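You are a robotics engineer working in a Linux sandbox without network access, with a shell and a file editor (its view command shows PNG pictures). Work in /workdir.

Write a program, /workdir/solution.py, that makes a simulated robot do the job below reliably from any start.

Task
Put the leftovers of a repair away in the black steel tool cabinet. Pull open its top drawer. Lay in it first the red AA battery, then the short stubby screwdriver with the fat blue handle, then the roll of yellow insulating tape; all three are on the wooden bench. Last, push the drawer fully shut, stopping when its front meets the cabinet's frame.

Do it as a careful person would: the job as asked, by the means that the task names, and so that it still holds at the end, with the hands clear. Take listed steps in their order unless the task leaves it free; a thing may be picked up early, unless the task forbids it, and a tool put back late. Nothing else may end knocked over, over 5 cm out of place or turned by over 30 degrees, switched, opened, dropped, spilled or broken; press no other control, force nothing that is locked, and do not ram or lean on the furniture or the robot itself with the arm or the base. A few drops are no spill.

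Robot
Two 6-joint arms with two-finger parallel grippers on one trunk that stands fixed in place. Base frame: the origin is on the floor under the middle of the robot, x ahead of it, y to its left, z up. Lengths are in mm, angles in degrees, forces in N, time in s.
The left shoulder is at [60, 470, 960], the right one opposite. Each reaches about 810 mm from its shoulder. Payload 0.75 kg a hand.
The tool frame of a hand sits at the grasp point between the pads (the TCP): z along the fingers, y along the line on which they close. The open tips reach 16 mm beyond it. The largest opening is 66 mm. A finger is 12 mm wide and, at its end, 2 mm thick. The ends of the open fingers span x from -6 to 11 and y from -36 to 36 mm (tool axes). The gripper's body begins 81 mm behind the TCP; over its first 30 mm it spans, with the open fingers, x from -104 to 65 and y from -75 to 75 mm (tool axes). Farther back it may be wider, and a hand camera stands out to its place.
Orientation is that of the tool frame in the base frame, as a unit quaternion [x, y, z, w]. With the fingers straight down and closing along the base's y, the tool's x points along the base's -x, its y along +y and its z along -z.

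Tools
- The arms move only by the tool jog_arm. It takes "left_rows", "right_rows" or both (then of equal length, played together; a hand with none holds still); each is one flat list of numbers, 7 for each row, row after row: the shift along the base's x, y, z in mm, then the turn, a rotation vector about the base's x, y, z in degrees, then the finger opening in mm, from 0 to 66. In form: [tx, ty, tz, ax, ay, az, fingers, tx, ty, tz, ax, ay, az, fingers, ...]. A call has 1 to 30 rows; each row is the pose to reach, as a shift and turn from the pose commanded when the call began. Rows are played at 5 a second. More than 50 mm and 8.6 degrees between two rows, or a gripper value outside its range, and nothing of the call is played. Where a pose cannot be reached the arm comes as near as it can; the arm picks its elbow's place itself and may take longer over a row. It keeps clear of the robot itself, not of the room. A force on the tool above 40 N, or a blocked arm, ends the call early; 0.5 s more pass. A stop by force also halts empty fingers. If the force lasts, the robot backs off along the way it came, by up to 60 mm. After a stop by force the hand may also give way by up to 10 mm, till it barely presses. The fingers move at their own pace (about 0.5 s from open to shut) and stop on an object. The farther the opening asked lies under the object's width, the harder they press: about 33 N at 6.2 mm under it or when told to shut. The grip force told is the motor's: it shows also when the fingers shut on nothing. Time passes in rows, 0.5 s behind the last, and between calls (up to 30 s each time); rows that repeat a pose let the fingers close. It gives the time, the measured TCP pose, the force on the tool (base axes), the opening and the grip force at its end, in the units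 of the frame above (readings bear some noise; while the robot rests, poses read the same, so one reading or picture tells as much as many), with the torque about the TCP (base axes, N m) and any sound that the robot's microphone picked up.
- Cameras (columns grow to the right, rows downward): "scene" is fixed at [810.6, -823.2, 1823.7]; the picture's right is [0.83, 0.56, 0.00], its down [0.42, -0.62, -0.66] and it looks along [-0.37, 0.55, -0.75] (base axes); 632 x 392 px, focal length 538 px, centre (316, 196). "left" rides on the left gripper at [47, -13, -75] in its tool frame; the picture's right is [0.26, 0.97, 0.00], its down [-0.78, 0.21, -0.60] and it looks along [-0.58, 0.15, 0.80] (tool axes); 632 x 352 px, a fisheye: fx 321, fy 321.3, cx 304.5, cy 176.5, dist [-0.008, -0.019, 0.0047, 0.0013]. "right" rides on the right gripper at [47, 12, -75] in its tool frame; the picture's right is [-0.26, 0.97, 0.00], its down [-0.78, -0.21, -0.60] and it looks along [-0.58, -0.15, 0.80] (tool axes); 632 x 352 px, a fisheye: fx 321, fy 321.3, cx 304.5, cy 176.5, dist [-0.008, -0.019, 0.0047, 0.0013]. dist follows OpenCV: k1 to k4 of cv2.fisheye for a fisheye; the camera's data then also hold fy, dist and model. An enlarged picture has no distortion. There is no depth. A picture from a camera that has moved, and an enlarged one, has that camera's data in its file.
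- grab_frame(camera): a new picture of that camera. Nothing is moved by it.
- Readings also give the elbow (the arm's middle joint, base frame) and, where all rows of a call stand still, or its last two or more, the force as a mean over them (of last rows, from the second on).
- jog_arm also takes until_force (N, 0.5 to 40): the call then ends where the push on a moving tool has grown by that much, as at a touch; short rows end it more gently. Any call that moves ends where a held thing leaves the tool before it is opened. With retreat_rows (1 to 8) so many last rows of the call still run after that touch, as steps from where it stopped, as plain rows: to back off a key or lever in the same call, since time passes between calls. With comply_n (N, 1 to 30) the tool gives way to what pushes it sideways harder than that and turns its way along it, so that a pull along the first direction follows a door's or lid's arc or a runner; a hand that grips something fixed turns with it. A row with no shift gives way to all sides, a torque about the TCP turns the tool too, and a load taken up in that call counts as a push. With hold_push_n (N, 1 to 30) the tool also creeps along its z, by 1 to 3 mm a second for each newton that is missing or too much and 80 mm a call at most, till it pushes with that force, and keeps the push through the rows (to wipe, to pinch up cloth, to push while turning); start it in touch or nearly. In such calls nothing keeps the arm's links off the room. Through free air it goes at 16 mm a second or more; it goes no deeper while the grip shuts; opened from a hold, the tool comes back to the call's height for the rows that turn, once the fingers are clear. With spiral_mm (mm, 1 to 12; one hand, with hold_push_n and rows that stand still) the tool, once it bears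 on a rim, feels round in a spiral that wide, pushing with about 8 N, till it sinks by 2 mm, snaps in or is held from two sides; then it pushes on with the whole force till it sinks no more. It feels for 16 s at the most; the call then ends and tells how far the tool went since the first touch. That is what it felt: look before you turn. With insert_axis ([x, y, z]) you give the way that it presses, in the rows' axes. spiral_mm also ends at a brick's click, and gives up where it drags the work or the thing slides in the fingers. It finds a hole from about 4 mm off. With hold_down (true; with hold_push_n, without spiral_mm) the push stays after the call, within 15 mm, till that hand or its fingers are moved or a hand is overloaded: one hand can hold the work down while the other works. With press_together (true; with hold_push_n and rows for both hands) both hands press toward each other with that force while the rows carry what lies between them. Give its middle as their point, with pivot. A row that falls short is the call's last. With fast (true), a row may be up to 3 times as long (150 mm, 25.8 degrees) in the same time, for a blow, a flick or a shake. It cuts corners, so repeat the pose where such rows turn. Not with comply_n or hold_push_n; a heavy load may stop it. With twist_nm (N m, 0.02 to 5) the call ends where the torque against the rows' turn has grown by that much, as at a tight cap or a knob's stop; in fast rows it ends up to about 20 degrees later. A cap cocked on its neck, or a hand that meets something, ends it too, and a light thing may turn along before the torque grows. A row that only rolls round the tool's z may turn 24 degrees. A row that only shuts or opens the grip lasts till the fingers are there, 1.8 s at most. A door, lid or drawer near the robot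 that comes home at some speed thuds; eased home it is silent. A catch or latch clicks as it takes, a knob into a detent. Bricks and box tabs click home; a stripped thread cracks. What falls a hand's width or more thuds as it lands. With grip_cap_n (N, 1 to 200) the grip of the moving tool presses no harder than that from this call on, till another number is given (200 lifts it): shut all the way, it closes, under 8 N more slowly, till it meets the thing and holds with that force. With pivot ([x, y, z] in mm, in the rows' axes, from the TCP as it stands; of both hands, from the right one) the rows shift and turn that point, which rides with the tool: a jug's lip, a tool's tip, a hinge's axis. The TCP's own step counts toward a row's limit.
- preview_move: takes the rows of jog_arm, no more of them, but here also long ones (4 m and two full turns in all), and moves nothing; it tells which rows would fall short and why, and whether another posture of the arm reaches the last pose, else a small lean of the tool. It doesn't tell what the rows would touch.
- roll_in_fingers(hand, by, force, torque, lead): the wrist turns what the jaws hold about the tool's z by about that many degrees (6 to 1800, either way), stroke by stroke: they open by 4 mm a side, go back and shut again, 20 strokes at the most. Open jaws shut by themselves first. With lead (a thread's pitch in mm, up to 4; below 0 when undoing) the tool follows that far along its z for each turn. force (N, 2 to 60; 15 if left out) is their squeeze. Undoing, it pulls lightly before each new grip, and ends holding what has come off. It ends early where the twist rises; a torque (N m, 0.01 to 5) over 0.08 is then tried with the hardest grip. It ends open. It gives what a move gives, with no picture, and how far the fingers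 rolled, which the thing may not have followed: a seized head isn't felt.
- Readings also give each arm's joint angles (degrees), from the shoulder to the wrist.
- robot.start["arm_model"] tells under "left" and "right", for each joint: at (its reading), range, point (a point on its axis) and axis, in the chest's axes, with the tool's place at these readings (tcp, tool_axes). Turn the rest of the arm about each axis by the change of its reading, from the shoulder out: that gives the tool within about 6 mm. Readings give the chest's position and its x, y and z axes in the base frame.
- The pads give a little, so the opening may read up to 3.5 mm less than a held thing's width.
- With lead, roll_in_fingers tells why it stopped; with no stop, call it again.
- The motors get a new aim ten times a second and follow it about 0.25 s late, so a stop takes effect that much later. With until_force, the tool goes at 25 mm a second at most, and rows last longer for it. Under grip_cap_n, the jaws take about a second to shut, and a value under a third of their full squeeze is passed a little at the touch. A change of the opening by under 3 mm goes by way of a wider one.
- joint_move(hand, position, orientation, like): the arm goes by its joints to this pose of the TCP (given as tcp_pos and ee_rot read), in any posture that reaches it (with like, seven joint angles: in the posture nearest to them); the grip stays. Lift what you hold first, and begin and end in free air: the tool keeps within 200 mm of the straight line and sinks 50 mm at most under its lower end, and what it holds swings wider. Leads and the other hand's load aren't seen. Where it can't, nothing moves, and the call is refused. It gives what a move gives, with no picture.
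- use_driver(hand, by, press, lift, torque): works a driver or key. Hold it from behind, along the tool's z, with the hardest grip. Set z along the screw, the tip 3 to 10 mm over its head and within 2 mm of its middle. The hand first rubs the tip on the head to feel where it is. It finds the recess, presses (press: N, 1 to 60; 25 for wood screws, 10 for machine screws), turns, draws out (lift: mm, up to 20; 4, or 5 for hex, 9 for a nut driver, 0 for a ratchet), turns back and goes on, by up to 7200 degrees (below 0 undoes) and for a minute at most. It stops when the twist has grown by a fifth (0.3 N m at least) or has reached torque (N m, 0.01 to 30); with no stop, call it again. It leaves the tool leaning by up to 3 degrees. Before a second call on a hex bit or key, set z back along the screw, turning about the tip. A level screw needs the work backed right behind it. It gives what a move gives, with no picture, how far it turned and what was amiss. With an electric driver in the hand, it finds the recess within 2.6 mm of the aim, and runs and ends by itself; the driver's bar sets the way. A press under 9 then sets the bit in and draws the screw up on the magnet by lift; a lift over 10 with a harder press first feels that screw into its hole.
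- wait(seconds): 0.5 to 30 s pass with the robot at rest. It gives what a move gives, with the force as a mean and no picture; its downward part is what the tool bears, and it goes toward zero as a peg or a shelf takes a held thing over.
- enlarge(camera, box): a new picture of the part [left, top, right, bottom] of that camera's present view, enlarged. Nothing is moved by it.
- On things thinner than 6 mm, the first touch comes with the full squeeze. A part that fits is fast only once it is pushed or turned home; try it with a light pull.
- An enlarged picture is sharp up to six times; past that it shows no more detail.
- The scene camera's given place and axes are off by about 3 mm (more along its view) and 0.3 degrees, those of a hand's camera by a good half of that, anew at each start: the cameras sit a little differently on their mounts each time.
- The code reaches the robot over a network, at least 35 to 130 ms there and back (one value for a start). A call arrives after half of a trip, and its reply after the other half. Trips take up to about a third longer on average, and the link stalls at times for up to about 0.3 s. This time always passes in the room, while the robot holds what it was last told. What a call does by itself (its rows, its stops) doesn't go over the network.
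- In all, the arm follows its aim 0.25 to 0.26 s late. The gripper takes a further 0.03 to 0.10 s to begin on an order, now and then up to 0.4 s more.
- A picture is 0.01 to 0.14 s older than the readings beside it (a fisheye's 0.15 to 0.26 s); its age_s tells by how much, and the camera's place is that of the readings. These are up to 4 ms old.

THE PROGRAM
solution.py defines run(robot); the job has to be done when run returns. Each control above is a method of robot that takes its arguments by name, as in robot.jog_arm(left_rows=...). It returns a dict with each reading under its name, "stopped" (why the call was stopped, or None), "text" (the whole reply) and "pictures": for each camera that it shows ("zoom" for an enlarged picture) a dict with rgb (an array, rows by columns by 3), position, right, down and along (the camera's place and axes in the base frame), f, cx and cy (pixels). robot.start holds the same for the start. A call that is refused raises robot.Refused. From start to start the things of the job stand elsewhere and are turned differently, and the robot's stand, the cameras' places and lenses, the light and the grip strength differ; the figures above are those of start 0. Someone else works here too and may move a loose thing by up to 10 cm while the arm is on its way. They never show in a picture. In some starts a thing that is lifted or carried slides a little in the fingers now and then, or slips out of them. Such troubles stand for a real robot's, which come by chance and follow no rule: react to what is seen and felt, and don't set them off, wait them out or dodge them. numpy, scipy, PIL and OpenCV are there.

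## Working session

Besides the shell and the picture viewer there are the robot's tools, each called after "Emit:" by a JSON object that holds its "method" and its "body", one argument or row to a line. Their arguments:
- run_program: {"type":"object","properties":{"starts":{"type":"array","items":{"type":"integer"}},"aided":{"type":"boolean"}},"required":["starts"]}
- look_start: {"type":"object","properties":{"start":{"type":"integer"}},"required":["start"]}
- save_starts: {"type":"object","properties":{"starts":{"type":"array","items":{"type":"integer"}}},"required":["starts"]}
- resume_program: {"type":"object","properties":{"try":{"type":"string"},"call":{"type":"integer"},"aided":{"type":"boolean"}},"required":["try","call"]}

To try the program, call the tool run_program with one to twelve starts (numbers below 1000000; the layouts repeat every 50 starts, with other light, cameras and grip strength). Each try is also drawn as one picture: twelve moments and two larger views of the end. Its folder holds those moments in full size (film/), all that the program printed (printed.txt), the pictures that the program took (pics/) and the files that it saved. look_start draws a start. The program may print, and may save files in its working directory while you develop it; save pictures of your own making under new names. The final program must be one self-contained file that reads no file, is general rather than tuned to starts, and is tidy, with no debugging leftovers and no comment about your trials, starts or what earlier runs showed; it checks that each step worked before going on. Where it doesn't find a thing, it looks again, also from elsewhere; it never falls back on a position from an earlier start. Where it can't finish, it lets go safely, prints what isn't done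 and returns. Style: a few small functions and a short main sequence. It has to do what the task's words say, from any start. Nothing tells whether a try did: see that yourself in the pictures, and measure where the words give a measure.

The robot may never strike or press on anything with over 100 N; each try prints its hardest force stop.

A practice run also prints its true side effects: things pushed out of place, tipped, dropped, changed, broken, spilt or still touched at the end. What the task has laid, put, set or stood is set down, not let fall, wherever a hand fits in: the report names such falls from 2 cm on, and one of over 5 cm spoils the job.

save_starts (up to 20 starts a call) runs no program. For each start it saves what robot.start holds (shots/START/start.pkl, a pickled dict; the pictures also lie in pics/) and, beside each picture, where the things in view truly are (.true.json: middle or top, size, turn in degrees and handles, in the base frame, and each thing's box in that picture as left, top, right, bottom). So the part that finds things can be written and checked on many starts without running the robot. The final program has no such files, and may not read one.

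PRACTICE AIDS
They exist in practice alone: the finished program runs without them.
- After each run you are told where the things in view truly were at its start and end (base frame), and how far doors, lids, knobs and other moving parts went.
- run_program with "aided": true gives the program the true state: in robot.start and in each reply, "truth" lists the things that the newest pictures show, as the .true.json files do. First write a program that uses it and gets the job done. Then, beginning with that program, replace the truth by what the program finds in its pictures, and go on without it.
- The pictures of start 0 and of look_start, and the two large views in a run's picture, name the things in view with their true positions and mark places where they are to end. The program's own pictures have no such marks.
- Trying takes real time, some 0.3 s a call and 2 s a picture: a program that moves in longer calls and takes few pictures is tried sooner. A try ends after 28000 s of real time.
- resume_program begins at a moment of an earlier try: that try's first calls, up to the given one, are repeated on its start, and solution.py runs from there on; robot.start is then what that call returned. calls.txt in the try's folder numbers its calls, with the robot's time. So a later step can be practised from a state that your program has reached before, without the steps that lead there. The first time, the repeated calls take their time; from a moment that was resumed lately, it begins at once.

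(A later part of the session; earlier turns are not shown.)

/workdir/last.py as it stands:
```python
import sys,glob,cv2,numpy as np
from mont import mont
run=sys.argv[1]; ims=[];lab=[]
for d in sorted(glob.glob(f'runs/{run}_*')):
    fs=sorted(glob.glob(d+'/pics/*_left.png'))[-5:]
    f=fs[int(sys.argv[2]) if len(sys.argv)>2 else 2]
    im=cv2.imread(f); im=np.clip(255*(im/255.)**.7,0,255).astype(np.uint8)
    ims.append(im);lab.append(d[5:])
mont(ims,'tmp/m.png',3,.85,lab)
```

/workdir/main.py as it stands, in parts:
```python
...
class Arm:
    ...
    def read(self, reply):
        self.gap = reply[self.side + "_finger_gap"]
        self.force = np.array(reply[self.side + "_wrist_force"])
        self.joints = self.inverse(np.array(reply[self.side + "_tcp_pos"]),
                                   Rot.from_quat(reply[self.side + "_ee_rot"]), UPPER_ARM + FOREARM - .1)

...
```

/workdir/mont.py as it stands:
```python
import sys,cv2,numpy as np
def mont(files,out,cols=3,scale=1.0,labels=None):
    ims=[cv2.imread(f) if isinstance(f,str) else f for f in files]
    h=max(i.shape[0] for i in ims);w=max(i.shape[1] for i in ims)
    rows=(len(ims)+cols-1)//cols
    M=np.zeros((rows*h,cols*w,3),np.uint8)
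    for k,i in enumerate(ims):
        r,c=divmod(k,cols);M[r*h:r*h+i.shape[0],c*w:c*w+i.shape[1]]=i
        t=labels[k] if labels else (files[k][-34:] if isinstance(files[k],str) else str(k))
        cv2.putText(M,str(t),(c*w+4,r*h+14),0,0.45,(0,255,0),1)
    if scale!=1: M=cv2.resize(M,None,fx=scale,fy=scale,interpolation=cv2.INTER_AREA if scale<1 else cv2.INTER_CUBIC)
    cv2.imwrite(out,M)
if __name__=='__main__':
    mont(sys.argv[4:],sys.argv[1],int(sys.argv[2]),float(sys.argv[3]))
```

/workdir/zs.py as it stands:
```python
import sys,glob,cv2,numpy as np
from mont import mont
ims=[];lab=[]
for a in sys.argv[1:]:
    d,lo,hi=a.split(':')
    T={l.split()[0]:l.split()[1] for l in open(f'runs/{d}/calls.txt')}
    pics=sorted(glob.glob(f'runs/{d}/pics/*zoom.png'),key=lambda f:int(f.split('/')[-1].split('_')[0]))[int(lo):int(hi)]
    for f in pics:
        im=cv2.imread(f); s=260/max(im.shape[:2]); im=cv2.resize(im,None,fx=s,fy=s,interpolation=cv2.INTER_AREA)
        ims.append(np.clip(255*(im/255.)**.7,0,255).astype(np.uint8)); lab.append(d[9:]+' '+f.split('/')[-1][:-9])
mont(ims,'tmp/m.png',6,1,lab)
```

Emit:
{"method": "run_program", "body": {
  "starts": [32,33,34,35,36,37,38,39]
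}}

```text
start 32: the program ran to its end; ended at 512 s after 339 calls; force stops 0; side effects: none; picture: runs/030_start32/film.png
truly, at the start (base frame, mm): top drawer cabinet drawer middle [787.0, -265.0, 751.0], slid to 0.0 (shut 0.0, open 435.0); aa battery middle [487.0, 99.0, 857.0], turned -162.0 degrees; stubby screwdriver middle [517.0, 231.0, 866.0], turned -134.0 degrees; insulating tape middle [730.0, 266.0, 859.0], turned -71.0 degrees
truly, at the end (base frame, mm): top drawer cabinet drawer middle [787.0, -265.0, 751.0], slid to -0.0 (shut 0.0, open 435.0); stubby screwdriver middle [730.0, -104.0, 756.0], turned 116.0 degrees; insulating tape middle [882.0, -76.0, 747.0], turned -101.0 degrees; tweezers middle [741.0, 482.0, 853.0], turned -90.0 degrees
truly, parts that move: top drawer cabinet drawer slides from 0 (shut) to 435 (open) mm: 0 at the start, 0 to 356.2 on the way, -0 at the end; solder sucker plunger slides from 0 (shut) to 36 (open) mm: -0 at the start, -0 to -0 on the way, -0 at the end; solder sucker release button slides from 0 (shut) to 2 (open) mm: -0 at the start, -0 to -0 on the way, -0 at the end; forceps arm turns from 0 (shut) to 32 (open) degrees: 0 at the start, 0 to 0 on the way, 0 at the end; tweezers leg turns from 0 (shut) to 4 (open) degrees: -0 at the start, -0 to -0 on the way, -0 at the end; second drawer cabinet drawer slides from 0 (shut) to 435 (open) mm: 0 at the start, 0 to 0 on the way, 0 at the end; third drawer cabinet drawer slides from 0 (shut) to 435 (open) mm: 0 at the start, 0 to 0 on the way, 0 at the end; fourth drawer cabinet drawer slides from 0 (shut) to 435 (open) mm: 0 at the start, 0 to 0 on the way, 0 at the end

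start 33: the program ran to its end; ended at 486 s after 341 calls; force stops 0; side effects: none; picture: runs/030_start33/film.png
truly, at the start (base frame, mm): top drawer cabinet drawer middle [837.0, -165.0, 751.0], slid to 0.0 (shut 0.0, open 435.0); aa battery middle [552.0, 304.0, 857.0], turned 77.0 degrees; stubby screwdriver middle [503.0, 212.0, 866.0], turned 15.0 degrees; insulating tape middle [652.0, 353.0, 859.0], turned -30.0 degrees
truly, at the end (base frame, mm): top drawer cabinet drawer middle [837.0, -165.0, 751.0], slid to -0.0 (shut 0.0, open 435.0); stubby screwdriver middle [945.0, 19.0, 754.0], turned -40.0 degrees; insulating tape middle [795.0, -63.0, 747.0], turned -77.0 degrees
truly, parts that move: top drawer cabinet drawer slides from 0 (shut) to 435 (open) mm: 0 at the start, 0 to 409.2 on the way, -0 at the end; solder sucker plunger slides from 0 (shut) to 36 (open) mm: -0 at the start, -0 to -0 on the way, -0 at the end; forceps arm turns from 0 (shut) to 32 (open) degrees: 0 at the start, 0 to 0 on the way, 0 at the end; tweezers leg turns from 0 (shut) to 4 (open) degrees: -0 at the start, -0 to -0 on the way, -0 at the end; holder cradle turns from 0 (shut) to 40 (open) degrees: -0 at the start, -0 to -0 on the way, -0 at the end; second drawer cabinet drawer slides from 0 (shut) to 435 (open) mm: 0 at the start, 0 to 0 on the way, 0 at the end; third drawer cabinet drawer slides from 0 (shut) to 435 (open) mm: 0 at the start, 0 to 0 on the way, 0 at the end; fourth drawer cabinet drawer slides from 0 (shut) to 435 (open) mm: 0 at the start, 0 to 0 on the way, 0 at the end

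start 34: the program ran to its end; ended at 497 s after 343 calls; force stops 0; side effects: none; picture: runs/030_start34/film.png
truly, at the start (base frame, mm): top drawer cabinet drawer middle [787.0, -265.0, 751.0], slid to 0.0 (shut 0.0, open 435.0); aa battery middle [569.0, 255.0, 857.0], turned 114.0 degrees; stubby screwdriver middle [489.0, 113.0, 866.0], turned -9.0 degrees; insulating tape middle [703.0, 242.0, 859.0], turned 55.0 degrees
truly, at the end (base frame, mm): top drawer cabinet drawer middle [787.0, -265.0, 751.0], slid to -0.0 (shut 0.0, open 435.0); aa battery middle [709.0, -131.0, 745.0], turned 101.0 degrees; stubby screwdriver middle [879.0, -74.0, 754.0], turned -43.0 degrees; insulating tape middle [785.0, -135.0, 747.0], turned 17.0 degrees
truly, parts that move: top drawer cabinet drawer slides from 0 (shut) to 435 (open) mm: 0 at the start, 0 to 358.3 on the way, -0 at the end; solder sucker plunger slides from 0 (shut) to 36 (open) mm: -0 at the start, -0 to -0 on the way, -0 at the end; solder sucker release button slides from 0 (shut) to 2 (open) mm: -0 at the start, -0 to -0 on the way, -0 at the end; forceps arm turns from 0 (shut) to 32 (open) degrees: 0 at the start, 0 to 0 on the way, 0 at the end; tweezers leg turns from 0 (shut) to 4 (open) degrees: -0 at the start, -0 to -0 on the way, -0 at the end; carton flap turns from 0 (shut) to 120 (open) degrees: -0 at the start, -0 to -0 on the way, -0 at the end; second drawer cabinet drawer slides from 0 (shut) to 435 (open) mm: 0 at the start, 0 to 0 on the way, 0 at the end; third drawer cabinet drawer slides from 0 (shut) to 435 (open) mm: 0 at the start, 0 to 0 on the way, 0 at the end

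start 35: the program ran to its end; ended at 488 s after 343 calls; force stops 0; side effects: none; picture: runs/030_start35/film.png
truly, at the start (base frame, mm): top drawer cabinet drawer middle [787.0, -165.0, 751.0], slid to 0.0 (shut 0.0, open 435.0); aa battery middle [438.0, 288.0, 857.0], turned -18.0 degrees; stubby screwdriver middle [572.0, 369.0, 866.0], turned -135.0 degrees; insulating tape middle [588.0, 250.0, 859.0], turned -155.0 degrees; solder sucker plunger middle [748.0, 251.0, 865.0], slid to -0.0 (shut 0.0, open 36.0)
truly, at the end (base frame, mm): top drawer cabinet drawer middle [787.0, -165.0, 751.0], slid to -0.0 (shut 0.0, open 435.0); aa battery middle [786.0, -21.0, 745.0], turned -53.0 degrees; stubby screwdriver middle [710.0, -53.0, 754.0], turned 124.0 degrees; insulating tape middle [868.0, 48.0, 747.0], turned -178.0 degrees; tweezers middle [741.0, 582.0, 853.0], turned -90.0 degrees; tweezers leg middle [746.0, 580.0, 853.0], turned to -0.0 degrees (shut 0.0, open 4.0)
truly, parts that move: top drawer cabinet drawer slides from 0 (shut) to 435 (open) mm: 0 at the start, 0 to 356.1 on the way, -0 at the end; solder sucker plunger slides from 0 (shut) to 36 (open) mm: -0 at the start, -0 to -0 on the way, -0 at the end; solder sucker release button slides from 0 (shut) to 2 (open) mm: -0 at the start, -0 to -0 on the way, -0 at the end; forceps arm turns from 0 (shut) to 32 (open) degrees: 0 at the start, 0 to 0 on the way, 0 at the end; tweezers leg turns from 0 (shut) to 4 (open) degrees: -0 at the start, -0 to -0 on the way, -0 at the end; tilt lock knob turns from 0 (shut) to 180 (open) degrees: 0 at the start, 0 to 0 on the way, 0 at the end; short jaw clamp screw turns from 0 (shut) to 63 (open) degrees: 1.5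 at the start, 1.5 to 1.5 on the way, 1.5 at the end; holder cradle turns from 0 (shut) to 40 (open) degrees: -0 at the start, -0 to -0 on the way, -0 at the end

start 36: the program ran to its end; ended at 541 s after 362 calls; force stops 0; side effects: none; picture: runs/030_start36/film.png
truly, at the start (base frame, mm): top drawer cabinet drawer middle [837.0, -165.0, 751.0], slid to 0.0 (shut 0.0, open 435.0); aa battery middle [634.0, 268.0, 857.0], turned -73.0 degrees; stubby screwdriver middle [595.0, 375.0, 866.0], turned 137.0 degrees; insulating tape middle [764.0, 355.0, 859.0], turned 150.0 degrees
truly, at the end (base frame, mm): top drawer cabinet drawer middle [837.0, -165.0, 751.0], slid to -0.0 (shut 0.0, open 435.0); stubby screwdriver middle [923.0, 67.0, 754.0], turned 139.0 degrees; insulating tape middle [812.0, -97.0, 747.0], turned 101.0 degrees
truly, parts that move: top drawer cabinet drawer slides from 0 (shut) to 435 (open) mm: 0 at the start, 0 to 407.6 on the way, -0 at the end; solder sucker plunger slides from 0 (shut) to 36 (open) mm: -0 at the start, -0 to -0 on the way, -0 at the end; forceps arm turns from 0 (shut) to 32 (open) degrees: 0 at the start, 0 to 0 on the way, 0 at the end; tweezers leg turns from 0 (shut) to 4 (open) degrees: -0 at the start, -0 to -0 on the way, -0 at the end; tilt lock knob turns from 0 (shut) to 180 (open) degrees: 0 at the start, 0 to 0 on the way, 0 at the end; holder cradle turns from 0 (shut) to 40 (open) degrees: -0 at the start, -0 to -0 on the way, -0 at the end; second drawer cabinet drawer slides from 0 (shut) to 435 (open) mm: 0 at the start, 0 to 0 on the way, 0 at the end; third drawer cabinet drawer slides from 0 (shut) to 435 (open) mm: 0 at the start, 0 to 0 on the way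, 0 at the end

start 37: the program ran to its end; ended at 552 s after 368 calls; force stops 0; side effects: none; picture: runs/030_start37/film.png
truly, at the start (base frame, mm): top drawer cabinet drawer middle [837.0, -165.0, 751.0], slid to 0.0 (shut 0.0, open 435.0); aa battery middle [519.0, 406.0, 857.0], turned -164.0 degrees; stubby screwdriver middle [609.0, 382.0, 866.0], turned -32.0 degrees; insulating tape middle [709.0, 250.0, 859.0], turned 0.0 degrees; solder sucker plunger middle [798.0, 251.0, 865.0], slid to -0.0 (shut 0.0, open 36.0)
truly, at the end (base frame, mm): top drawer cabinet drawer middle [837.0, -165.0, 751.0], slid to -0.0 (shut 0.0, open 435.0); stubby screwdriver middle [928.0, 29.0, 754.0], turned -40.0 degrees; insulating tape middle [802.0, -84.0, 747.0], turned -43.0 degrees
truly, parts that move: top drawer cabinet drawer slides from 0 (shut) to 435 (open) mm: 0 at the start, 0 to 404.5 on the way, -0 at the end; solder sucker plunger slides from 0 (shut) to 36 (open) mm: -0 at the start, -0 to -0 on the way, -0 at the end; forceps arm turns from 0 (shut) to 32 (open) degrees: 0 at the start, 0 to 0 on the way, 0 at the end; tweezers leg turns from 0 (shut) to 4 (open) degrees: -0 at the start, -0 to -0 on the way, -0 at the end; tilt lock knob turns from 0 (shut) to 180 (open) degrees: 0 at the start, 0 to 0 on the way, 0 at the end; holder cradle turns from 0 (shut) to 40 (open) degrees: -0 at the start, -0 to -0 on the way, -0 at the end; second drawer cabinet drawer slides from 0 (shut) to 435 (open) mm: 0 at the start, 0 to 0 on the way, 0 at the end; third drawer cabinet drawer slides from 0 (shut) to 435 (open) mm: 0 at the start, 0 to 0 on the way, 0 at the end

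start 38: the program ran to its end; ended at 524 s after 350 calls; force stops 0; side effects: none; picture: runs/030_start38/film.png
truly, at the start (base frame, mm): top drawer cabinet drawer middle [837.0, -215.0, 751.0], slid to 0.0 (shut 0.0, open 435.0); aa battery middle [509.0, 157.0, 857.0], turned 33.0 degrees; stubby screwdriver middle [570.0, 330.0, 866.0], turned -149.0 degrees; insulating tape middle [681.0, 279.0, 859.0], turned -144.0 degrees
truly, at the end (base frame, mm): top drawer cabinet drawer middle [837.0, -215.0, 751.0], slid to -0.0 (shut 0.0, open 435.0); aa battery middle [838.0, -74.0, 745.0], turned -56.0 degrees; stubby screwdriver middle [769.0, -98.0, 754.0], turned 121.0 degrees; insulating tape middle [930.0, -18.0, 747.0], turned -175.0 degrees
truly, parts that move: top drawer cabinet drawer slides from 0 (shut) to 435 (open) mm: 0 at the start, 0 to 416.2 on the way, -0 at the end; solder sucker plunger slides from 0 (shut) to 36 (open) mm: -0 at the start, -0 to -0 on the way, -0 at the end; solder sucker release button slides from 0 (shut) to 2 (open) mm: -0 at the start, -0 to -0 on the way, -0 at the end; tweezers leg turns from 0 (shut) to 4 (open) degrees: -0 at the start, -0 to -0 on the way, -0 at the end; forceps arm turns from 0 (shut) to 32 (open) degrees: 0 at the start, 0 to 0 on the way, 0 at the end; holder cradle turns from 0 (shut) to 40 (open) degrees: -0 at the start, -0 to -0 on the way, -0 at the end; tilt lock knob turns from 0 (shut) to 180 (open) degrees: 0 at the start, 0 to 0 on the way, 0 at the end; short jaw clamp screw turns from 0 (shut) to 63 (open) degrees: 1.5 at the start, 1.5 to 1.5 on the way, 1.5 at the end

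start 39: the program ran to its end; ended at 542 s after 344 calls; force stops 0; side effects: none; picture: runs/030_start39/film.png
truly, at the start (base frame, mm): top drawer cabinet drawer middle [837.0, -265.0, 751.0], slid to 0.0 (shut 0.0, open 435.0); aa battery middle [444.0, 151.0, 857.0], turned 97.0 degrees; stubby screwdriver middle [581.0, 112.0, 866.0], turned 165.0 degrees; insulating tape middle [671.0, 240.0, 859.0], turned -93.0 degrees
truly, at the end (base frame, mm): top drawer cabinet drawer middle [837.0, -265.0, 751.0], slid to -0.0 (shut 0.0, open 435.0); aa battery middle [751.0, -140.0, 745.0], turned 101.0 degrees; stubby screwdriver middle [902.0, -56.0, 754.0], turned 133.0 degrees; insulating tape middle [834.0, -132.0, 747.0], turned -134.0 degrees
truly, parts that move: top drawer cabinet drawer slides from 0 (shut) to 435 (open) mm: 0 at the start, 0 to 404.9 on the way, -0 at the end; solder sucker plunger slides from 0 (shut) to 36 (open) mm: -0 at the start, -0 to -0 on the way, -0 at the end; forceps arm turns from 0 (shut) to 32 (open) degrees: 0 at the start, 0 to 0 on the way, 0 at the end; tweezers leg turns from 0 (shut) to 4 (open) degrees: -0 at the start, -0 to -0 on the way, -0 at the end; tilt lock knob turns from 0 (shut) to 180 (open) degrees: 0 at the start, 0 to 0 on the way, 0 at the end; holder cradle turns from 0 (shut) to 40 (open) degrees: -0 at the start, -0 to -0 on the way, -0 at the end; second drawer cabinet drawer slides from 0 (shut) to 435 (open) mm: 0 at the start, 0 to 0 on the way, 0 at the end; third drawer cabinet drawer slides from 0 (shut) to 435 (open) mm: 0 at the start, 0 to 0 on the way, 0 at the end
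```

```bash
cd /workdir && cat > seq.py <<'EOF'
import glob,sys
for d in sorted(glob.glob(f'runs/{sys.argv[1]}_*')):
    pics=sorted(glob.glob(d+'/pics/*.png'),key=lambda f:int(f.split('/')[-1].split('_')[0]))
    s=''.join({'scene':'S','left':'l','right':'r','zoom':'z'}.get(f.split('_')[-1][:-4],'?') for f in pics)
    print(d[5:],s,repr(open(d+'/printed.txt').read()))
EOF
python3 seq.py 030; python3 last.py 030 2
```

```text
030_start32 SlrSSSzlllllllllllrlllllSzSzlzlllllSzSzlzlllllSzSzlzlllll ''
030_start33 SlrSSSzlllllllllllrlllllSzSzlzlllllSzSzlzlllllSzSzlzlllll ''
030_start34 SlrSSSzlllllllllllrlllllSzSzlzlllllSzSzlzlllllSzSzlzlllll ''
030_start35 SlrSSSzlllllllllllrlllllSzSzlzlllllSzSzlzlllllSzSzlzlllll ''
030_start36 SlrSSSzlllllllllllrlllllSzSzlzlllllSzSzlzlzSzlzlllllSzSzlzlllll ''
030_start37 SlrSSSzlllllllllllrlllllSzSzlzlllllSzSzlzlllllSzSzlzSzlzlllll ''
030_start38 SlrSSSzlllllllllllrlllllSzSzlzlllllSzSzlzlllllSzSzlzlllll ''
030_start39 SlrSSSzlllllllllllrlllllSzSzlzlllllSzSzlzlllllSzSzlzlllll ''
```

View /workdir/tmp/m.png

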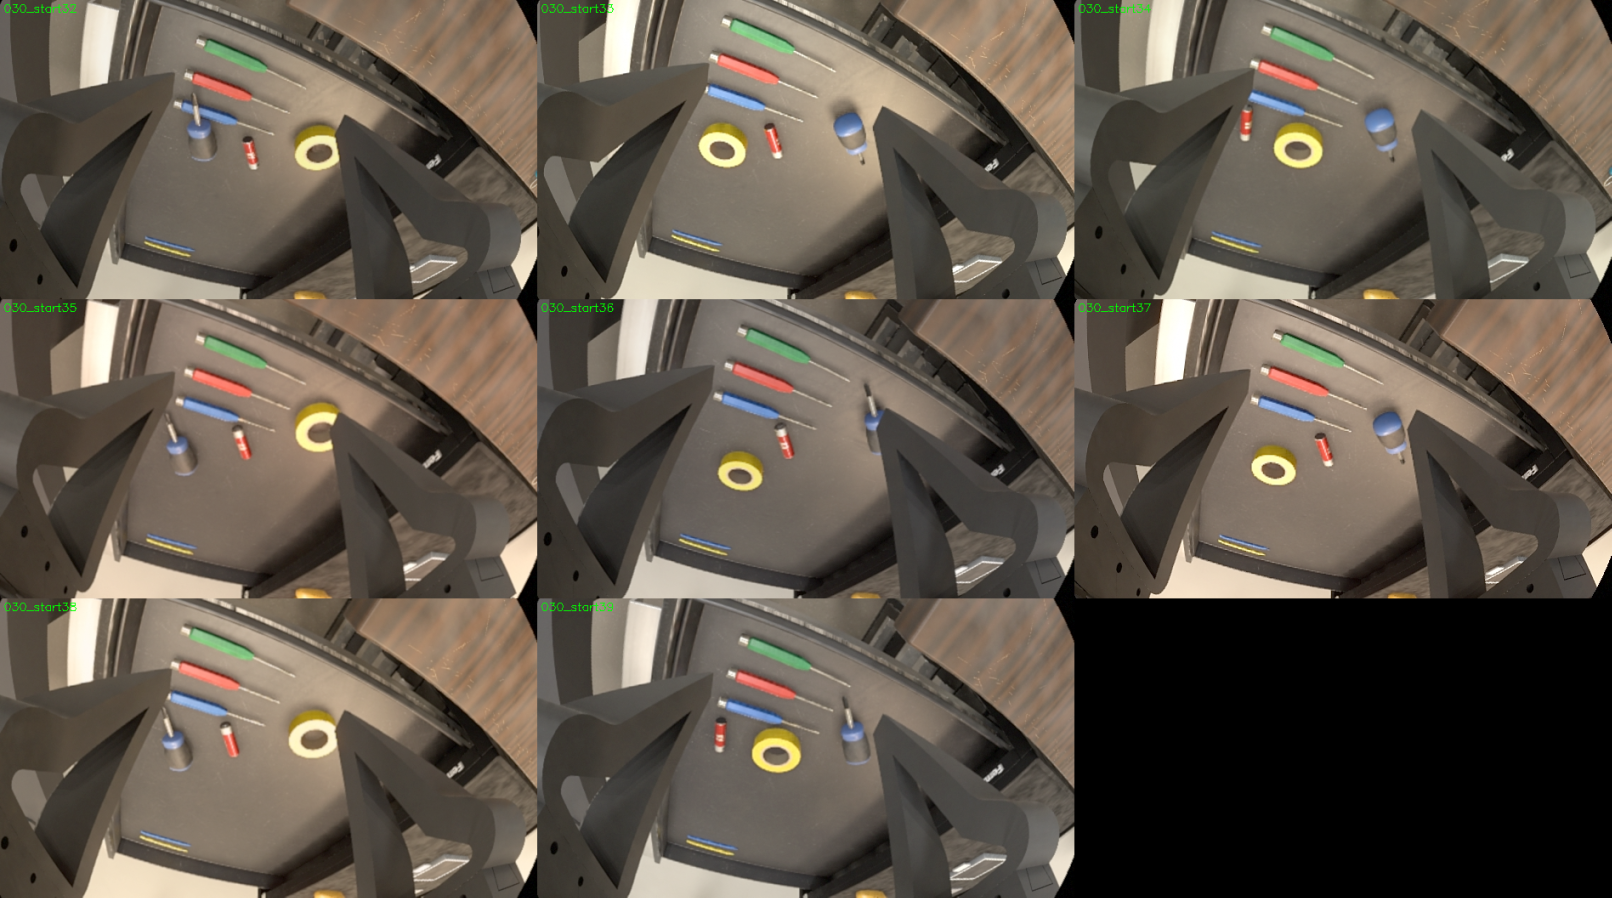

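```bash
cd /workdir && python3 zs.py 030_start36:4:10 030_start37:6:12; awk '$4=="enlarge"{printf "%s@%s ",$1,$2}' runs/030_start37/calls.txt; echo; sed -n 270,305p runs/030_start37/calls.txt | awk '{printf "%s:%s:%s ",$1,$2,$4}'; echo; sed -n 133,152p runs/029_start27/calls.txt | awk '{printf "%s:%s:%s ",$1,$2,$4}'
```

```text
5@5.5 115@171.2 117@174.4 125@197.0 173@267.2 175@271.5 181@289.5 231@357.0 233@357.2 240@367.9 264@394.2 271@402.9 
270:402.9:grab_frame 271:402.9:enlarge 272:404.2:jog_arm 273:405.2:jog_arm 274:406.4:jog_arm 275:407.2:jog_arm 276:409.4:jog_arm 277:410.6:jog_arm 278:411.4:jog_arm 279:412.2:jog_arm 280:413.0:jog_arm 281:413.8:jog_arm 282:414.6:jog_arm 283:415.5:jog_arm 284:416.3:jog_arm 285:417.1:jog_arm 286:417.9:jog_arm 287:418.7:jog_arm 288:420.1:jog_arm 289:424.9:jog_arm 290:425.7:jog_arm 291:430.9:jog_arm 292:433.8:jog_arm 293:434.6:jog_arm 294:435.4:jog_arm 295:437.4:jog_arm 296:438.2:jog_arm 297:439.0:jog_arm 298:439.8:jog_arm 299:440.6:jog_arm 300:441.4:jog_arm 301:442.2:jog_arm 302:443.0:jog_arm 303:443.8:jog_arm 304:444.6:jog_arm 305:446.9:jog_arm 
133:204.9:wait 134:205.0:grab_frame 135:205.1:enlarge 136:207.1:jog_arm 137:208.0:jog_arm 138:209.0:jog_arm 139:209.8:jog_arm 140:210.6:jog_arm 141:211.4:jog_arm 142:212.2:jog_arm 143:213.0:jog_arm 144:213.9:jog_arm 145:214.8:jog_arm 146:216.2:jog_arm 147:217.6:jog_arm 148:219.3:jog_arm 149:220.3:jog_arm 150:220.4:grab_frame 151:220.5:enlarge 152:221.6:jog_arm 
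```

View /workdir/tmp/m.png

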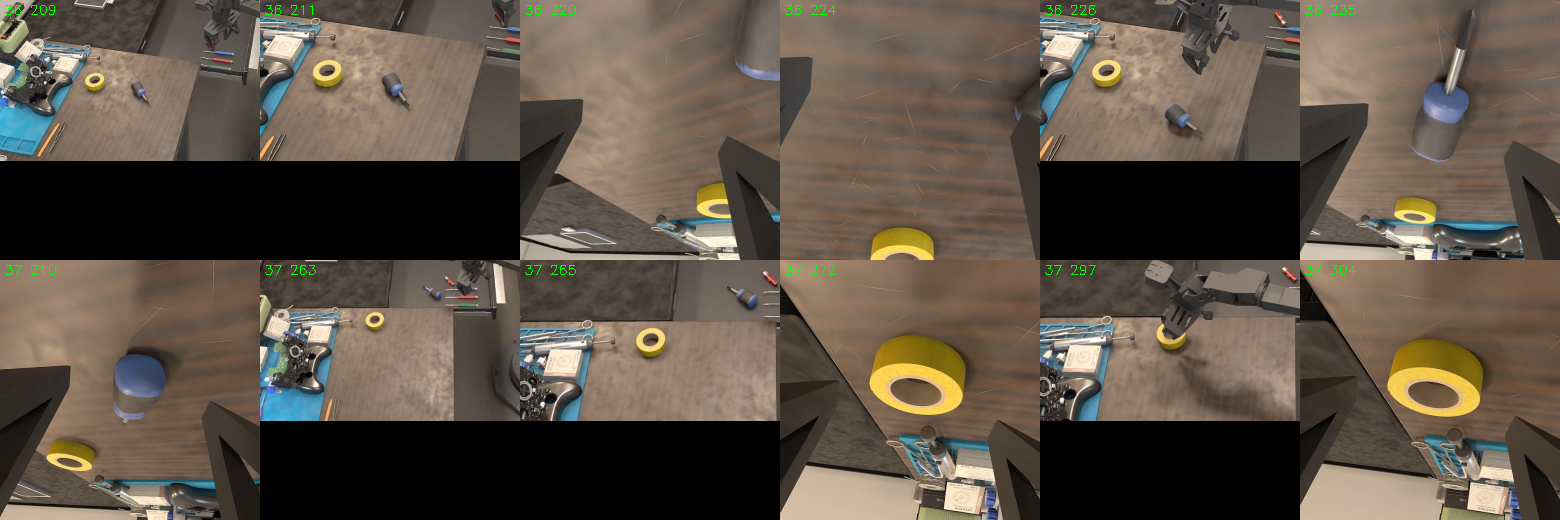

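```bash
cd /workdir && sed -n 240,265p runs/030_start37/calls.txt | awk '{printf "%s:%s:%s ",$1,$2,$4}'; cmp main.py solution.py && echo same
```

```text
240:367.9:enlarge 241:369.1:jog_arm 242:369.9:jog_arm 243:370.7:jog_arm 244:371.5:jog_arm 245:373.5:jog_arm 246:374.8:jog_arm 247:375.6:jog_arm 248:376.4:jog_arm 249:377.2:jog_arm 250:377.9:jog_arm 251:378.8:jog_arm 252:379.6:jog_arm 253:380.4:jog_arm 254:381.2:jog_arm 255:382.0:jog_arm 256:382.8:jog_arm 257:383.6:jog_arm 258:385.0:jog_arm 259:389.6:jog_arm 260:391.4:jog_arm 261:392.6:jog_arm 262:394.0:jog_arm 263:394.1:grab_frame 264:394.2:enlarge 265:395.1:jog_arm same
```

Emit:
{"method": "run_program", "body": {
  "starts": [40,41,42,43,44,45,46,47,48,49]
}}

```text
start 40: the program ran to its end; ended at 511 s after 350 calls; force stops 0; side effects: none; picture: runs/031_start40/film.png
truly, at the start (base frame, mm): top drawer cabinet drawer middle [837.0, -265.0, 751.0], slid to 0.0 (shut 0.0, open 435.0); aa battery middle [593.0, 264.0, 857.0], turned 82.0 degrees; stubby screwdriver middle [467.0, 173.0, 866.0], turned -62.0 degrees; insulating tape middle [687.0, 184.0, 859.0], turned 55.0 degrees
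truly, at the end (base frame, mm): top drawer cabinet drawer middle [837.0, -265.0, 751.0], slid to -0.0 (shut 0.0, open 435.0); aa battery middle [760.0, -134.0, 745.0], turned 102.0 degrees; stubby screwdriver middle [933.0, -72.0, 754.0], turned -34.0 degrees; insulating tape middle [834.0, -134.0, 747.0], turned 20.0 degrees
truly, parts that move: top drawer cabinet drawer slides from 0 (shut) to 435 (open) mm: 0 at the start, 0 to 403.9 on the way, -0 at the end; solder sucker plunger slides from 0 (shut) to 36 (open) mm: -0 at the start, -0 to -0 on the way, -0 at the end; solder sucker release button slides from 0 (shut) to 2 (open) mm: -0 at the start, -0 to -0 on the way, -0 at the end; tweezers leg turns from 0 (shut) to 4 (open) degrees: -0 at the start, -0 to -0 on the way, -0 at the end; forceps arm turns from 0 (shut) to 32 (open) degrees: 0 at the start, 0 to 0 on the way, 0 at the end; holder cradle turns from 0 (shut) to 40 (open) degrees: -0 at the start, -0 to -0 on the way, -0 at the end; second drawer cabinet drawer slides from 0 (shut) to 435 (open) mm: 0 at the start, 0 to 0 on the way, 0 at the end; third drawer cabinet drawer slides from 0 (shut) to 435 (open) mm: 0 at the start, 0 to 0 on the way, 0 at the end

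start 41: the program ran to its end; ended at 505 s after 335 calls; force stops 0; side effects: none; picture: runs/031_start41/film.png
truly, at the start (base frame, mm): top drawer cabinet drawer middle [837.0, -165.0, 751.0], slid to 0.0 (shut 0.0, open 435.0); aa battery middle [507.0, 390.0, 857.0], turned -126.0 degrees; stubby screwdriver middle [543.0, 262.0, 866.0], turned 48.0 degrees; insulating tape middle [728.0, 339.0, 859.0], turned -96.0 degrees
truly, at the end (base frame, mm): top drawer cabinet drawer middle [837.0, -165.0, 751.0], slid to -0.0 (shut 0.0, open 435.0); stubby screwdriver middle [763.0, -41.0, 754.0], turned 117.0 degrees; insulating tape middle [927.0, 40.0, 747.0], turned -126.0 degrees
truly, parts that move: top drawer cabinet drawer slides from 0 (shut) to 435 (open) mm: 0 at the start, 0 to 395.9 on the way, -0 at the end; solder sucker plunger slides from 0 (shut) to 36 (open) mm: -0 at the start, -0 to -0 on the way, -0 at the end; solder sucker release button slides from 0 (shut) to 2 (open) mm: -0 at the start, -0 to -0 on the way, -0 at the end; forceps arm turns from 0 (shut) to 32 (open) degrees: 0 at the start, 0 to 0 on the way, 0 at the end; tweezers leg turns from 0 (shut) to 4 (open) degrees: -0 at the start, -0 to -0 on the way, -0 at the end; tilt lock knob turns from 0 (shut) to 180 (open) degrees: 0 at the start, 0 to 0 on the way, 0 at the end; holder cradle turns from 0 (shut) to 40 (open) degrees: -0 at the start, -0 to -0 on the way, -0 at the end; second drawer cabinet drawer slides from 0 (shut) to 435 (open) mm: 0 at the start, 0 to 0 on the way, 0 at the end

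start 42: the program ran to its end; ended at 478 s after 333 calls; force stops 0; side effects: none; picture: runs/031_start42/film.png
truly, at the start (base frame, mm): top drawer cabinet drawer middle [787.0, -215.0, 751.0], slid to 0.0 (shut 0.0, open 435.0); aa battery middle [495.0, 165.0, 857.0], turned -21.0 degrees; stubby screwdriver middle [528.0, 235.0, 866.0], turned 155.0 degrees; insulating tape middle [583.0, 340.0, 859.0], turned 49.0 degrees
truly, at the end (base frame, mm): top drawer cabinet drawer middle [787.0, -215.0, 751.0], slid to -0.0 (shut 0.0, open 435.0); aa battery middle [788.0, -77.0, 745.0], turned -56.0 degrees; stubby screwdriver middle [717.0, -99.0, 754.0], turned 119.0 degrees; insulating tape middle [867.0, -4.0, 747.0], turned 16.0 degrees; tweezers middle [741.0, 532.0, 853.0], turned -90.0 degrees; tweezers leg middle [746.0, 530.0, 853.0], turned to -0.0 degrees (shut 0.0, open 4.0)
truly, parts that move: top drawer cabinet drawer slides from 0 (shut) to 435 (open) mm: 0 at the start, 0 to 361 on the way, -0 at the end; solder sucker plunger slides from 0 (shut) to 36 (open) mm: -0 at the start, -0 to -0 on the way, -0 at the end; solder sucker release button slides from 0 (shut) to 2 (open) mm: -0 at the start, -0 to -0 on the way, -0 at the end; forceps arm turns from 0 (shut) to 32 (open) degrees: 0 at the start, 0 to 0 on the way, 0 at the end; tilt lock knob turns from 0 (shut) to 180 (open) degrees: 0 at the start, 0 to 0 on the way, 0 at the end; tweezers leg turns from 0 (shut) to 4 (open) degrees: -0 at the start, -0 to -0 on the way, -0 at the end; holder cradle turns from 0 (shut) to 40 (open) degrees: -0 at the start, -0 to -0 on the way, -0 at the end; second drawer cabinet drawer slides from 0 (shut) to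 435 (open) mm: 0 at the start, 0 to 0 on the way, 0 at the end

start 43: the program ran to its end; ended at 577 s after 386 calls; force stops 0; side effects: none; picture: runs/031_start43/film.png
truly, at the start (base frame, mm): top drawer cabinet drawer middle [787.0, -265.0, 751.0], slid to 0.0 (shut 0.0, open 435.0); aa battery middle [462.0, 283.0, 857.0], turned -47.0 degrees; stubby screwdriver middle [460.0, 182.0, 866.0], turned 89.0 degrees; insulating tape middle [562.0, 208.0, 859.0], turned 16.0 degrees
truly, at the end (base frame, mm): top drawer cabinet drawer middle [787.0, -265.0, 751.0], slid to -0.0 (shut 0.0, open 435.0); stubby screwdriver middle [850.0, -46.0, 754.0], turned 127.0 degrees; insulating tape middle [745.0, -148.0, 747.0], turned -18.0 degrees
truly, parts that move: top drawer cabinet drawer slides from 0 (shut) to 435 (open) mm: 0 at the start, 0 to 360.9 on the way, -0 at the end; solder sucker plunger slides from 0 (shut) to 36 (open) mm: -0 at the start, -0 to -0 on the way, -0 at the end; solder sucker release button slides from 0 (shut) to 2 (open) mm: -0 at the start, -0 to -0 on the way, -0 at the end; forceps arm turns from 0 (shut) to 32 (open) degrees: 0 at the start, 0 to 0 on the way, 0 at the end; tweezers leg turns from 0 (shut) to 4 (open) degrees: -0 at the start, -0 to -0 on the way, -0 at the end; second drawer cabinet drawer slides from 0 (shut) to 435 (open) mm: 0 at the start, 0 to 0 on the way, 0 at the end; third drawer cabinet drawer slides from 0 (shut) to 435 (open) mm: 0 at the start, 0 to 0 on the way, 0 at the end; fourth drawer cabinet drawer slides from 0 (shut) to 435 (open) mm: 0 at the start, 0 to 0 on the way, 0 at the end

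start 44: the program ran to its end; ended at 513 s after 359 calls; force stops 0; side effects: none; picture: runs/031_start44/film.png
truly, at the start (base frame, mm): top drawer cabinet drawer middle [837.0, -215.0, 751.0], slid to 0.0 (shut 0.0, open 435.0); aa battery middle [489.0, 334.0, 857.0], turned -126.0 degrees; stubby screwdriver middle [567.0, 189.0, 866.0], turned 55.0 degrees; insulating tape middle [756.0, 311.0, 859.0], turned -109.0 degrees
truly, at the end (base frame, mm): top drawer cabinet drawer middle [837.0, -215.0, 751.0], slid to -0.0 (shut 0.0, open 435.0); aa battery middle [848.0, -78.0, 745.0], turned 123.0 degrees; stubby screwdriver middle [793.0, -101.0, 754.0], turned -61.0 degrees; insulating tape middle [929.0, -31.0, 747.0], turned -146.0 degrees
truly, parts that move: top drawer cabinet drawer slides from 0 (shut) to 435 (open) mm: 0 at the start, 0 to 414.5 on the way, -0 at the end; solder sucker plunger slides from 0 (shut) to 36 (open) mm: -0 at the start, -0 to -0 on the way, -0 at the end; tweezers leg turns from 0 (shut) to 4 (open) degrees: -0 at the start, -0 to -0 on the way, -0 at the end; forceps arm turns from 0 (shut) to 32 (open) degrees: 0 at the start, 0 to 0 on the way, 0 at the end; tilt lock knob turns from 0 (shut) to 180 (open) degrees: 0 at the start, 0 to 0 on the way, 0 at the end; holder cradle turns from 0 (shut) to 40 (open) degrees: -0 at the start, -0 to -0 on the way, -0 at the end; second drawer cabinet drawer slides from 0 (shut) to 435 (open) mm: 0 at the start, 0 to 0 on the way, 0 at the end; third drawer cabinet drawer slides from 0 (shut) to 435 (open) mm: 0 at the start, 0 to 0 on the way, 0 at the end

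start 45: the program ran to its end; ended at 501 s after 338 calls; force stops 0; side effects: none; picture: runs/031_start45/film.png
truly, at the start (base frame, mm): top drawer cabinet drawer middle [837.0, -165.0, 751.0], slid to 0.0 (shut 0.0, open 435.0); aa battery middle [531.0, 213.0, 857.0], turned 159.0 degrees; stubby screwdriver middle [609.0, 348.0, 866.0], turned 126.0 degrees; insulating tape middle [754.0, 303.0, 859.0], turned 119.0 degrees
truly, at the end (base frame, mm): top drawer cabinet drawer middle [837.0, -165.0, 751.0], slid to -0.0 (shut 0.0, open 435.0); aa battery middle [839.0, -35.0, 745.0], turned 126.0 degrees; stubby screwdriver middle [762.0, -49.0, 754.0], turned 117.0 degrees; insulating tape middle [958.0, -5.0, 747.0], turned 89.0 degrees
truly, parts that move: top drawer cabinet drawer slides from 0 (shut) to 435 (open) mm: 0 at the start, 0 to 414.9 on the way, -0 at the end; solder sucker plunger slides from 0 (shut) to 36 (open) mm: -0 at the start, -0 to -0 on the way, -0 at the end; forceps arm turns from 0 (shut) to 32 (open) degrees: 0 at the start, 0 to 0 on the way, 0 at the end; tweezers leg turns from 0 (shut) to 4 (open) degrees: -0 at the start, -0 to -0 on the way, -0 at the end; tilt lock knob turns from 0 (shut) to 180 (open) degrees: 0 at the start, 0 to 0 on the way, 0 at the end; holder cradle turns from 0 (shut) to 40 (open) degrees: -0 at the start, -0 to -0 on the way, -0 at the end; second drawer cabinet drawer slides from 0 (shut) to 435 (open) mm: 0 at the start, 0 to 0 on the way, 0 at the end; third drawer cabinet drawer slides from 0 (shut) to 435 (open) mm: 0 at the start, 0 to 0 on the way, 0 at the end

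start 46: the program ran to its end; ended at 541 s after 349 calls; force stops 0; side effects: none; picture: runs/031_start46/film.png
truly, at the start (base frame, mm): top drawer cabinet drawer middle [837.0, -265.0, 751.0], slid to 0.0 (shut 0.0, open 435.0); aa battery middle [485.0, 122.0, 857.0], turned 66.0 degrees; stubby screwdriver middle [601.0, 276.0, 866.0], turned -27.0 degrees; insulating tape middle [651.0, 151.0, 859.0], turned -108.0 degrees
truly, at the end (base frame, mm): top drawer cabinet drawer middle [837.0, -265.0, 751.0], slid to -0.0 (shut 0.0, open 435.0); aa battery middle [758.0, -131.0, 745.0], turned 102.0 degrees; stubby screwdriver middle [935.0, -61.0, 754.0], turned -28.0 degrees; insulating tape middle [834.0, -135.0, 747.0], turned -137.0 degrees
truly, parts that move: top drawer cabinet drawer slides from 0 (shut) to 435 (open) mm: 0 at the start, 0 to 398.8 on the way, -0 at the end; solder sucker plunger slides from 0 (shut) to 36 (open) mm: -0 at the start, -0 to -0 on the way, -0 at the end; solder sucker release button slides from 0 (shut) to 2 (open) mm: -0 at the start, -0 to -0 on the way, -0 at the end; tweezers leg turns from 0 (shut) to 4 (open) degrees: -0 at the start, -0 to -0 on the way, -0 at the end; forceps arm turns from 0 (shut) to 32 (open) degrees: 0 at the start, 0 to 0 on the way, 0 at the end; second drawer cabinet drawer slides from 0 (shut) to 435 (open) mm: 0 at the start, 0 to 0 on the way, 0 at the end; third drawer cabinet drawer slides from 0 (shut) to 435 (open) mm: 0 at the start, 0 to 0 on the way, 0 at the end; fourth drawer cabinet drawer slides from 0 (shut) to 435 (open) mm: 0 at the start, 0 to 0 on the way, 0 at the end

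start 47: the program ran to its end; ended at 525 s after 357 calls; force stops 0; side effects: none; picture: runs/031_start47/film.png
truly, at the start (base frame, mm): top drawer cabinet drawer middle [787.0, -265.0, 751.0], slid to 0.0 (shut 0.0, open 435.0); aa battery middle [553.0, 208.0, 857.0], turned 171.0 degrees; stubby screwdriver middle [547.0, 276.0, 866.0], turned 33.0 degrees; insulating tape middle [730.0, 241.0, 859.0], turned 167.0 degrees
truly, at the end (base frame, mm): top drawer cabinet drawer middle [787.0, -265.0, 751.0], slid to -0.0 (shut 0.0, open 435.0); aa battery middle [710.0, -145.0, 745.0], turned 101.0 degrees; stubby screwdriver middle [883.0, -69.0, 754.0], turned -41.0 degrees; insulating tape middle [793.0, -146.0, 747.0], turned 129.0 degrees
truly, parts that move: top drawer cabinet drawer slides from 0 (shut) to 435 (open) mm: 0 at the start, 0 to 359 on the way, -0 at the end; solder sucker plunger slides from 0 (shut) to 36 (open) mm: -0 at the start, -0 to -0 on the way, -0 at the end; solder sucker release button slides from 0 (shut) to 2 (open) mm: -0 at the start, -0 to -0 on the way, -0 at the end; forceps arm turns from 0 (shut) to 32 (open) degrees: 0 at the start, 0 to 0 on the way, 0 at the end; tweezers leg turns from 0 (shut) to 4 (open) degrees: -0 at the start, -0 to -0 on the way, -0 at the end; tilt lock knob turns from 0 (shut) to 180 (open) degrees: 0 at the start, 0 to 0 on the way, 0 at the end; holder cradle turns from 0 (shut) to 40 (open) degrees: -0 at the start, -0 to -0 on the way, -0 at the end; second drawer cabinet drawer slides from 0 (shut) to 435 (open) mm: 0 at the start, 0 to 0 on the way, 0 at the end

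start 48: the program ran to its end; ended at 508 s after 335 calls; force stops 1, the hardest at 40 N; side effects: none; picture: runs/031_start48/film.png
truly, at the start (base frame, mm): top drawer cabinet drawer middle [837.0, -215.0, 751.0], slid to 0.0 (shut 0.0, open 435.0); aa battery middle [511.0, 328.0, 857.0], turned -173.0 degrees; stubby screwdriver middle [672.0, 185.0, 866.0], turned 128.0 degrees; insulating tape middle [717.0, 317.0, 859.0], turned -30.0 degrees
truly, at the end (base frame, mm): top drawer cabinet drawer middle [837.0, -215.0, 751.0], slid to -0.0 (shut 0.0, open 435.0); stubby screwdriver middle [908.0, 2.0, 754.0], turned 132.0 degrees; insulating tape middle [796.0, -107.0, 747.0], turned -76.0 degrees
truly, parts that move: top drawer cabinet drawer slides from 0 (shut) to 435 (open) mm: 0 at the start, 0 to 412.6 on the way, -0 at the end; solder sucker plunger slides from 0 (shut) to 36 (open) mm: -0 at the start, -0 to -0 on the way, -0 at the end; solder sucker release button slides from 0 (shut) to 2 (open) mm: -0 at the start, -0 to -0 on the way, -0 at the end; forceps arm turns from 0 (shut) to 32 (open) degrees: 0 at the start, 0 to 0 on the way, 0 at the end; tweezers leg turns from 0 (shut) to 4 (open) degrees: -0 at the start, -0 to -0 on the way, -0 at the end; tilt lock knob turns from 0 (shut) to 180 (open) degrees: 0 at the start, 0 to 0 on the way, 0 at the end; holder cradle turns from 0 (shut) to 40 (open) degrees: -0 at the start, -0 to -0 on the way, -0 at the end; short jaw clamp screw turns from 0 (shut) to 63 (open) degrees: 1.5 at the start, 1.5 to 1.5 on the way, 1.5 at the end

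start 49: the program ran to its end; ended at 505 s after 343 calls; force stops 0; side effects: none; picture: runs/031_start49/film.png
truly, at the start (base frame, mm): top drawer cabinet drawer middle [837.0, -165.0, 751.0], slid to 0.0 (shut 0.0, open 435.0); aa battery middle [480.0, 428.0, 857.0], turned 76.0 degrees; stubby screwdriver middle [693.0, 243.0, 866.0], turned 154.0 degrees; insulating tape middle [741.0, 328.0, 859.0], turned 82.0 degrees
truly, at the end (base frame, mm): top drawer cabinet drawer middle [837.0, -165.0, 751.0], slid to -0.0 (shut 0.0, open 435.0); stubby screwdriver middle [924.0, 29.0, 754.0], turned 133.0 degrees; insulating tape middle [801.0, -82.0, 747.0], turned 34.0 degrees
truly, parts that move: top drawer cabinet drawer slides from 0 (shut) to 435 (open) mm: 0 at the start, 0 to 405.6 on the way, -0 at the end; solder sucker plunger slides from 0 (shut) to 36 (open) mm: -0 at the start, -0 to -0 on the way, -0 at the end; forceps arm turns from 0 (shut) to 32 (open) degrees: 0 at the start, 0 to 0 on the way, 0 at the end; tweezers leg turns from 0 (shut) to 4 (open) degrees: -0 at the start, -0 to -0 on the way, -0 at the end; tilt lock knob turns from 0 (shut) to 180 (open) degrees: 0 at the start, 0 to 0 on the way, 0 at the end; holder cradle turns from 0 (shut) to 40 (open) degrees: -0 at the start, -0 to -0 on the way, -0 at the end; second drawer cabinet drawer slides from 0 (shut) to 435 (open) mm: 0 at the start, 0 to 0 on the way, 0 at the end; third drawer cabinet drawer slides from 0 (shut) to 435 (open) mm: 0 at the start, 0 to 0 on the way, 0 at the end
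```

```bash
cd /workdir; cmp main.py solution.py && cmp solution.py runs/031_start49/solution.py && cmp solution.py runs/030_start32/solution.py && echo "solution.py is the tested file"; python3 seq.py 031; python3 last.py 031 2
```

```text
solution.py is the tested file
031_start40 SlrSSSzlllllllllllrlllllSzSzlzlllllSzSzlzlllllSzSzlzlllll ''
031_start41 SlrSSSzlllllllllllrlllllSzSzlzlllllSzSzlzlllllSzSzlzlllll ''
031_start42 SlrSSSzlllllllllllrlllllSzSzlzlllllSzSzlzlllllSzSzlzlllll ''
031_start43 SlrSSSzlllllllllllrlllllSzSzlzSzlzlllllSzSzlzlllllSzSzlzlllll ''
031_start44 SlrSSSzlllllllllllrlllllSzSzlzlllllSzSzlzlllllSzSzlzlllll ''
031_start45 SlrSSSzlllllllllllrlllllSzSzlzlllllSzSzlzlllllSzSzlzlllll ''
031_start46 SlrSSSzlllllllllllrlllllSzSzlzlllllSzSzlzlllllSzSzlzlllll ''
031_start47 SlrSSllllSzlllllllllllrlllllSzSzlzlllllSzSzlzlllllSzSzlzlllll ''
031_start48 SlrSSSzlllllllllllrlllllSzSzlzlllllSzSzlzlllllSzSzlzlllll ''
031_start49 SlrSSSzlllllllllllrlllllSzSzlzlllllSzSzlzlllllSzSzlzlllll ''
```

View /workdir/tmp/m.png

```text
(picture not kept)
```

```bash
cd /workdir && python3 zs.py 031_start43:1:6; awk '$4=="enlarge"{n++} n>=4 && n<5 {printf "%s:%s:%s ",$1,$2,$4}' runs/031_start43/calls.txt; echo; cmp solution.py runs/031_start49/solution.py && echo "tested file in place"; grep -nE "open\(|imwrite|pickle|truth|print\(" solution.py
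```

```text
139:216.1:enlarge 140:217.8:jog_arm 141:218.8:jog_arm 142:219.8:jog_arm 143:220.7:jog_arm 144:221.5:jog_arm 145:222.3:jog_arm 146:223.2:jog_arm 147:224.0:jog_arm 148:224.8:jog_arm 149:225.6:jog_arm 150:226.4:jog_arm 151:227.2:jog_arm 152:228.0:jog_arm 153:229.5:jog_arm 154:231.3:jog_arm 155:233.1:jog_arm 156:233.9:jog_arm 157:234.0:grab_frame 
tested file in place
876:        print(f"The {item.name} lies in the drawer where it came to rest; it could not be laid anew.")
1008:        print(f"Stopped: {trouble}. Not done: {'; '.join(name for name, _ in steps)}.")
```

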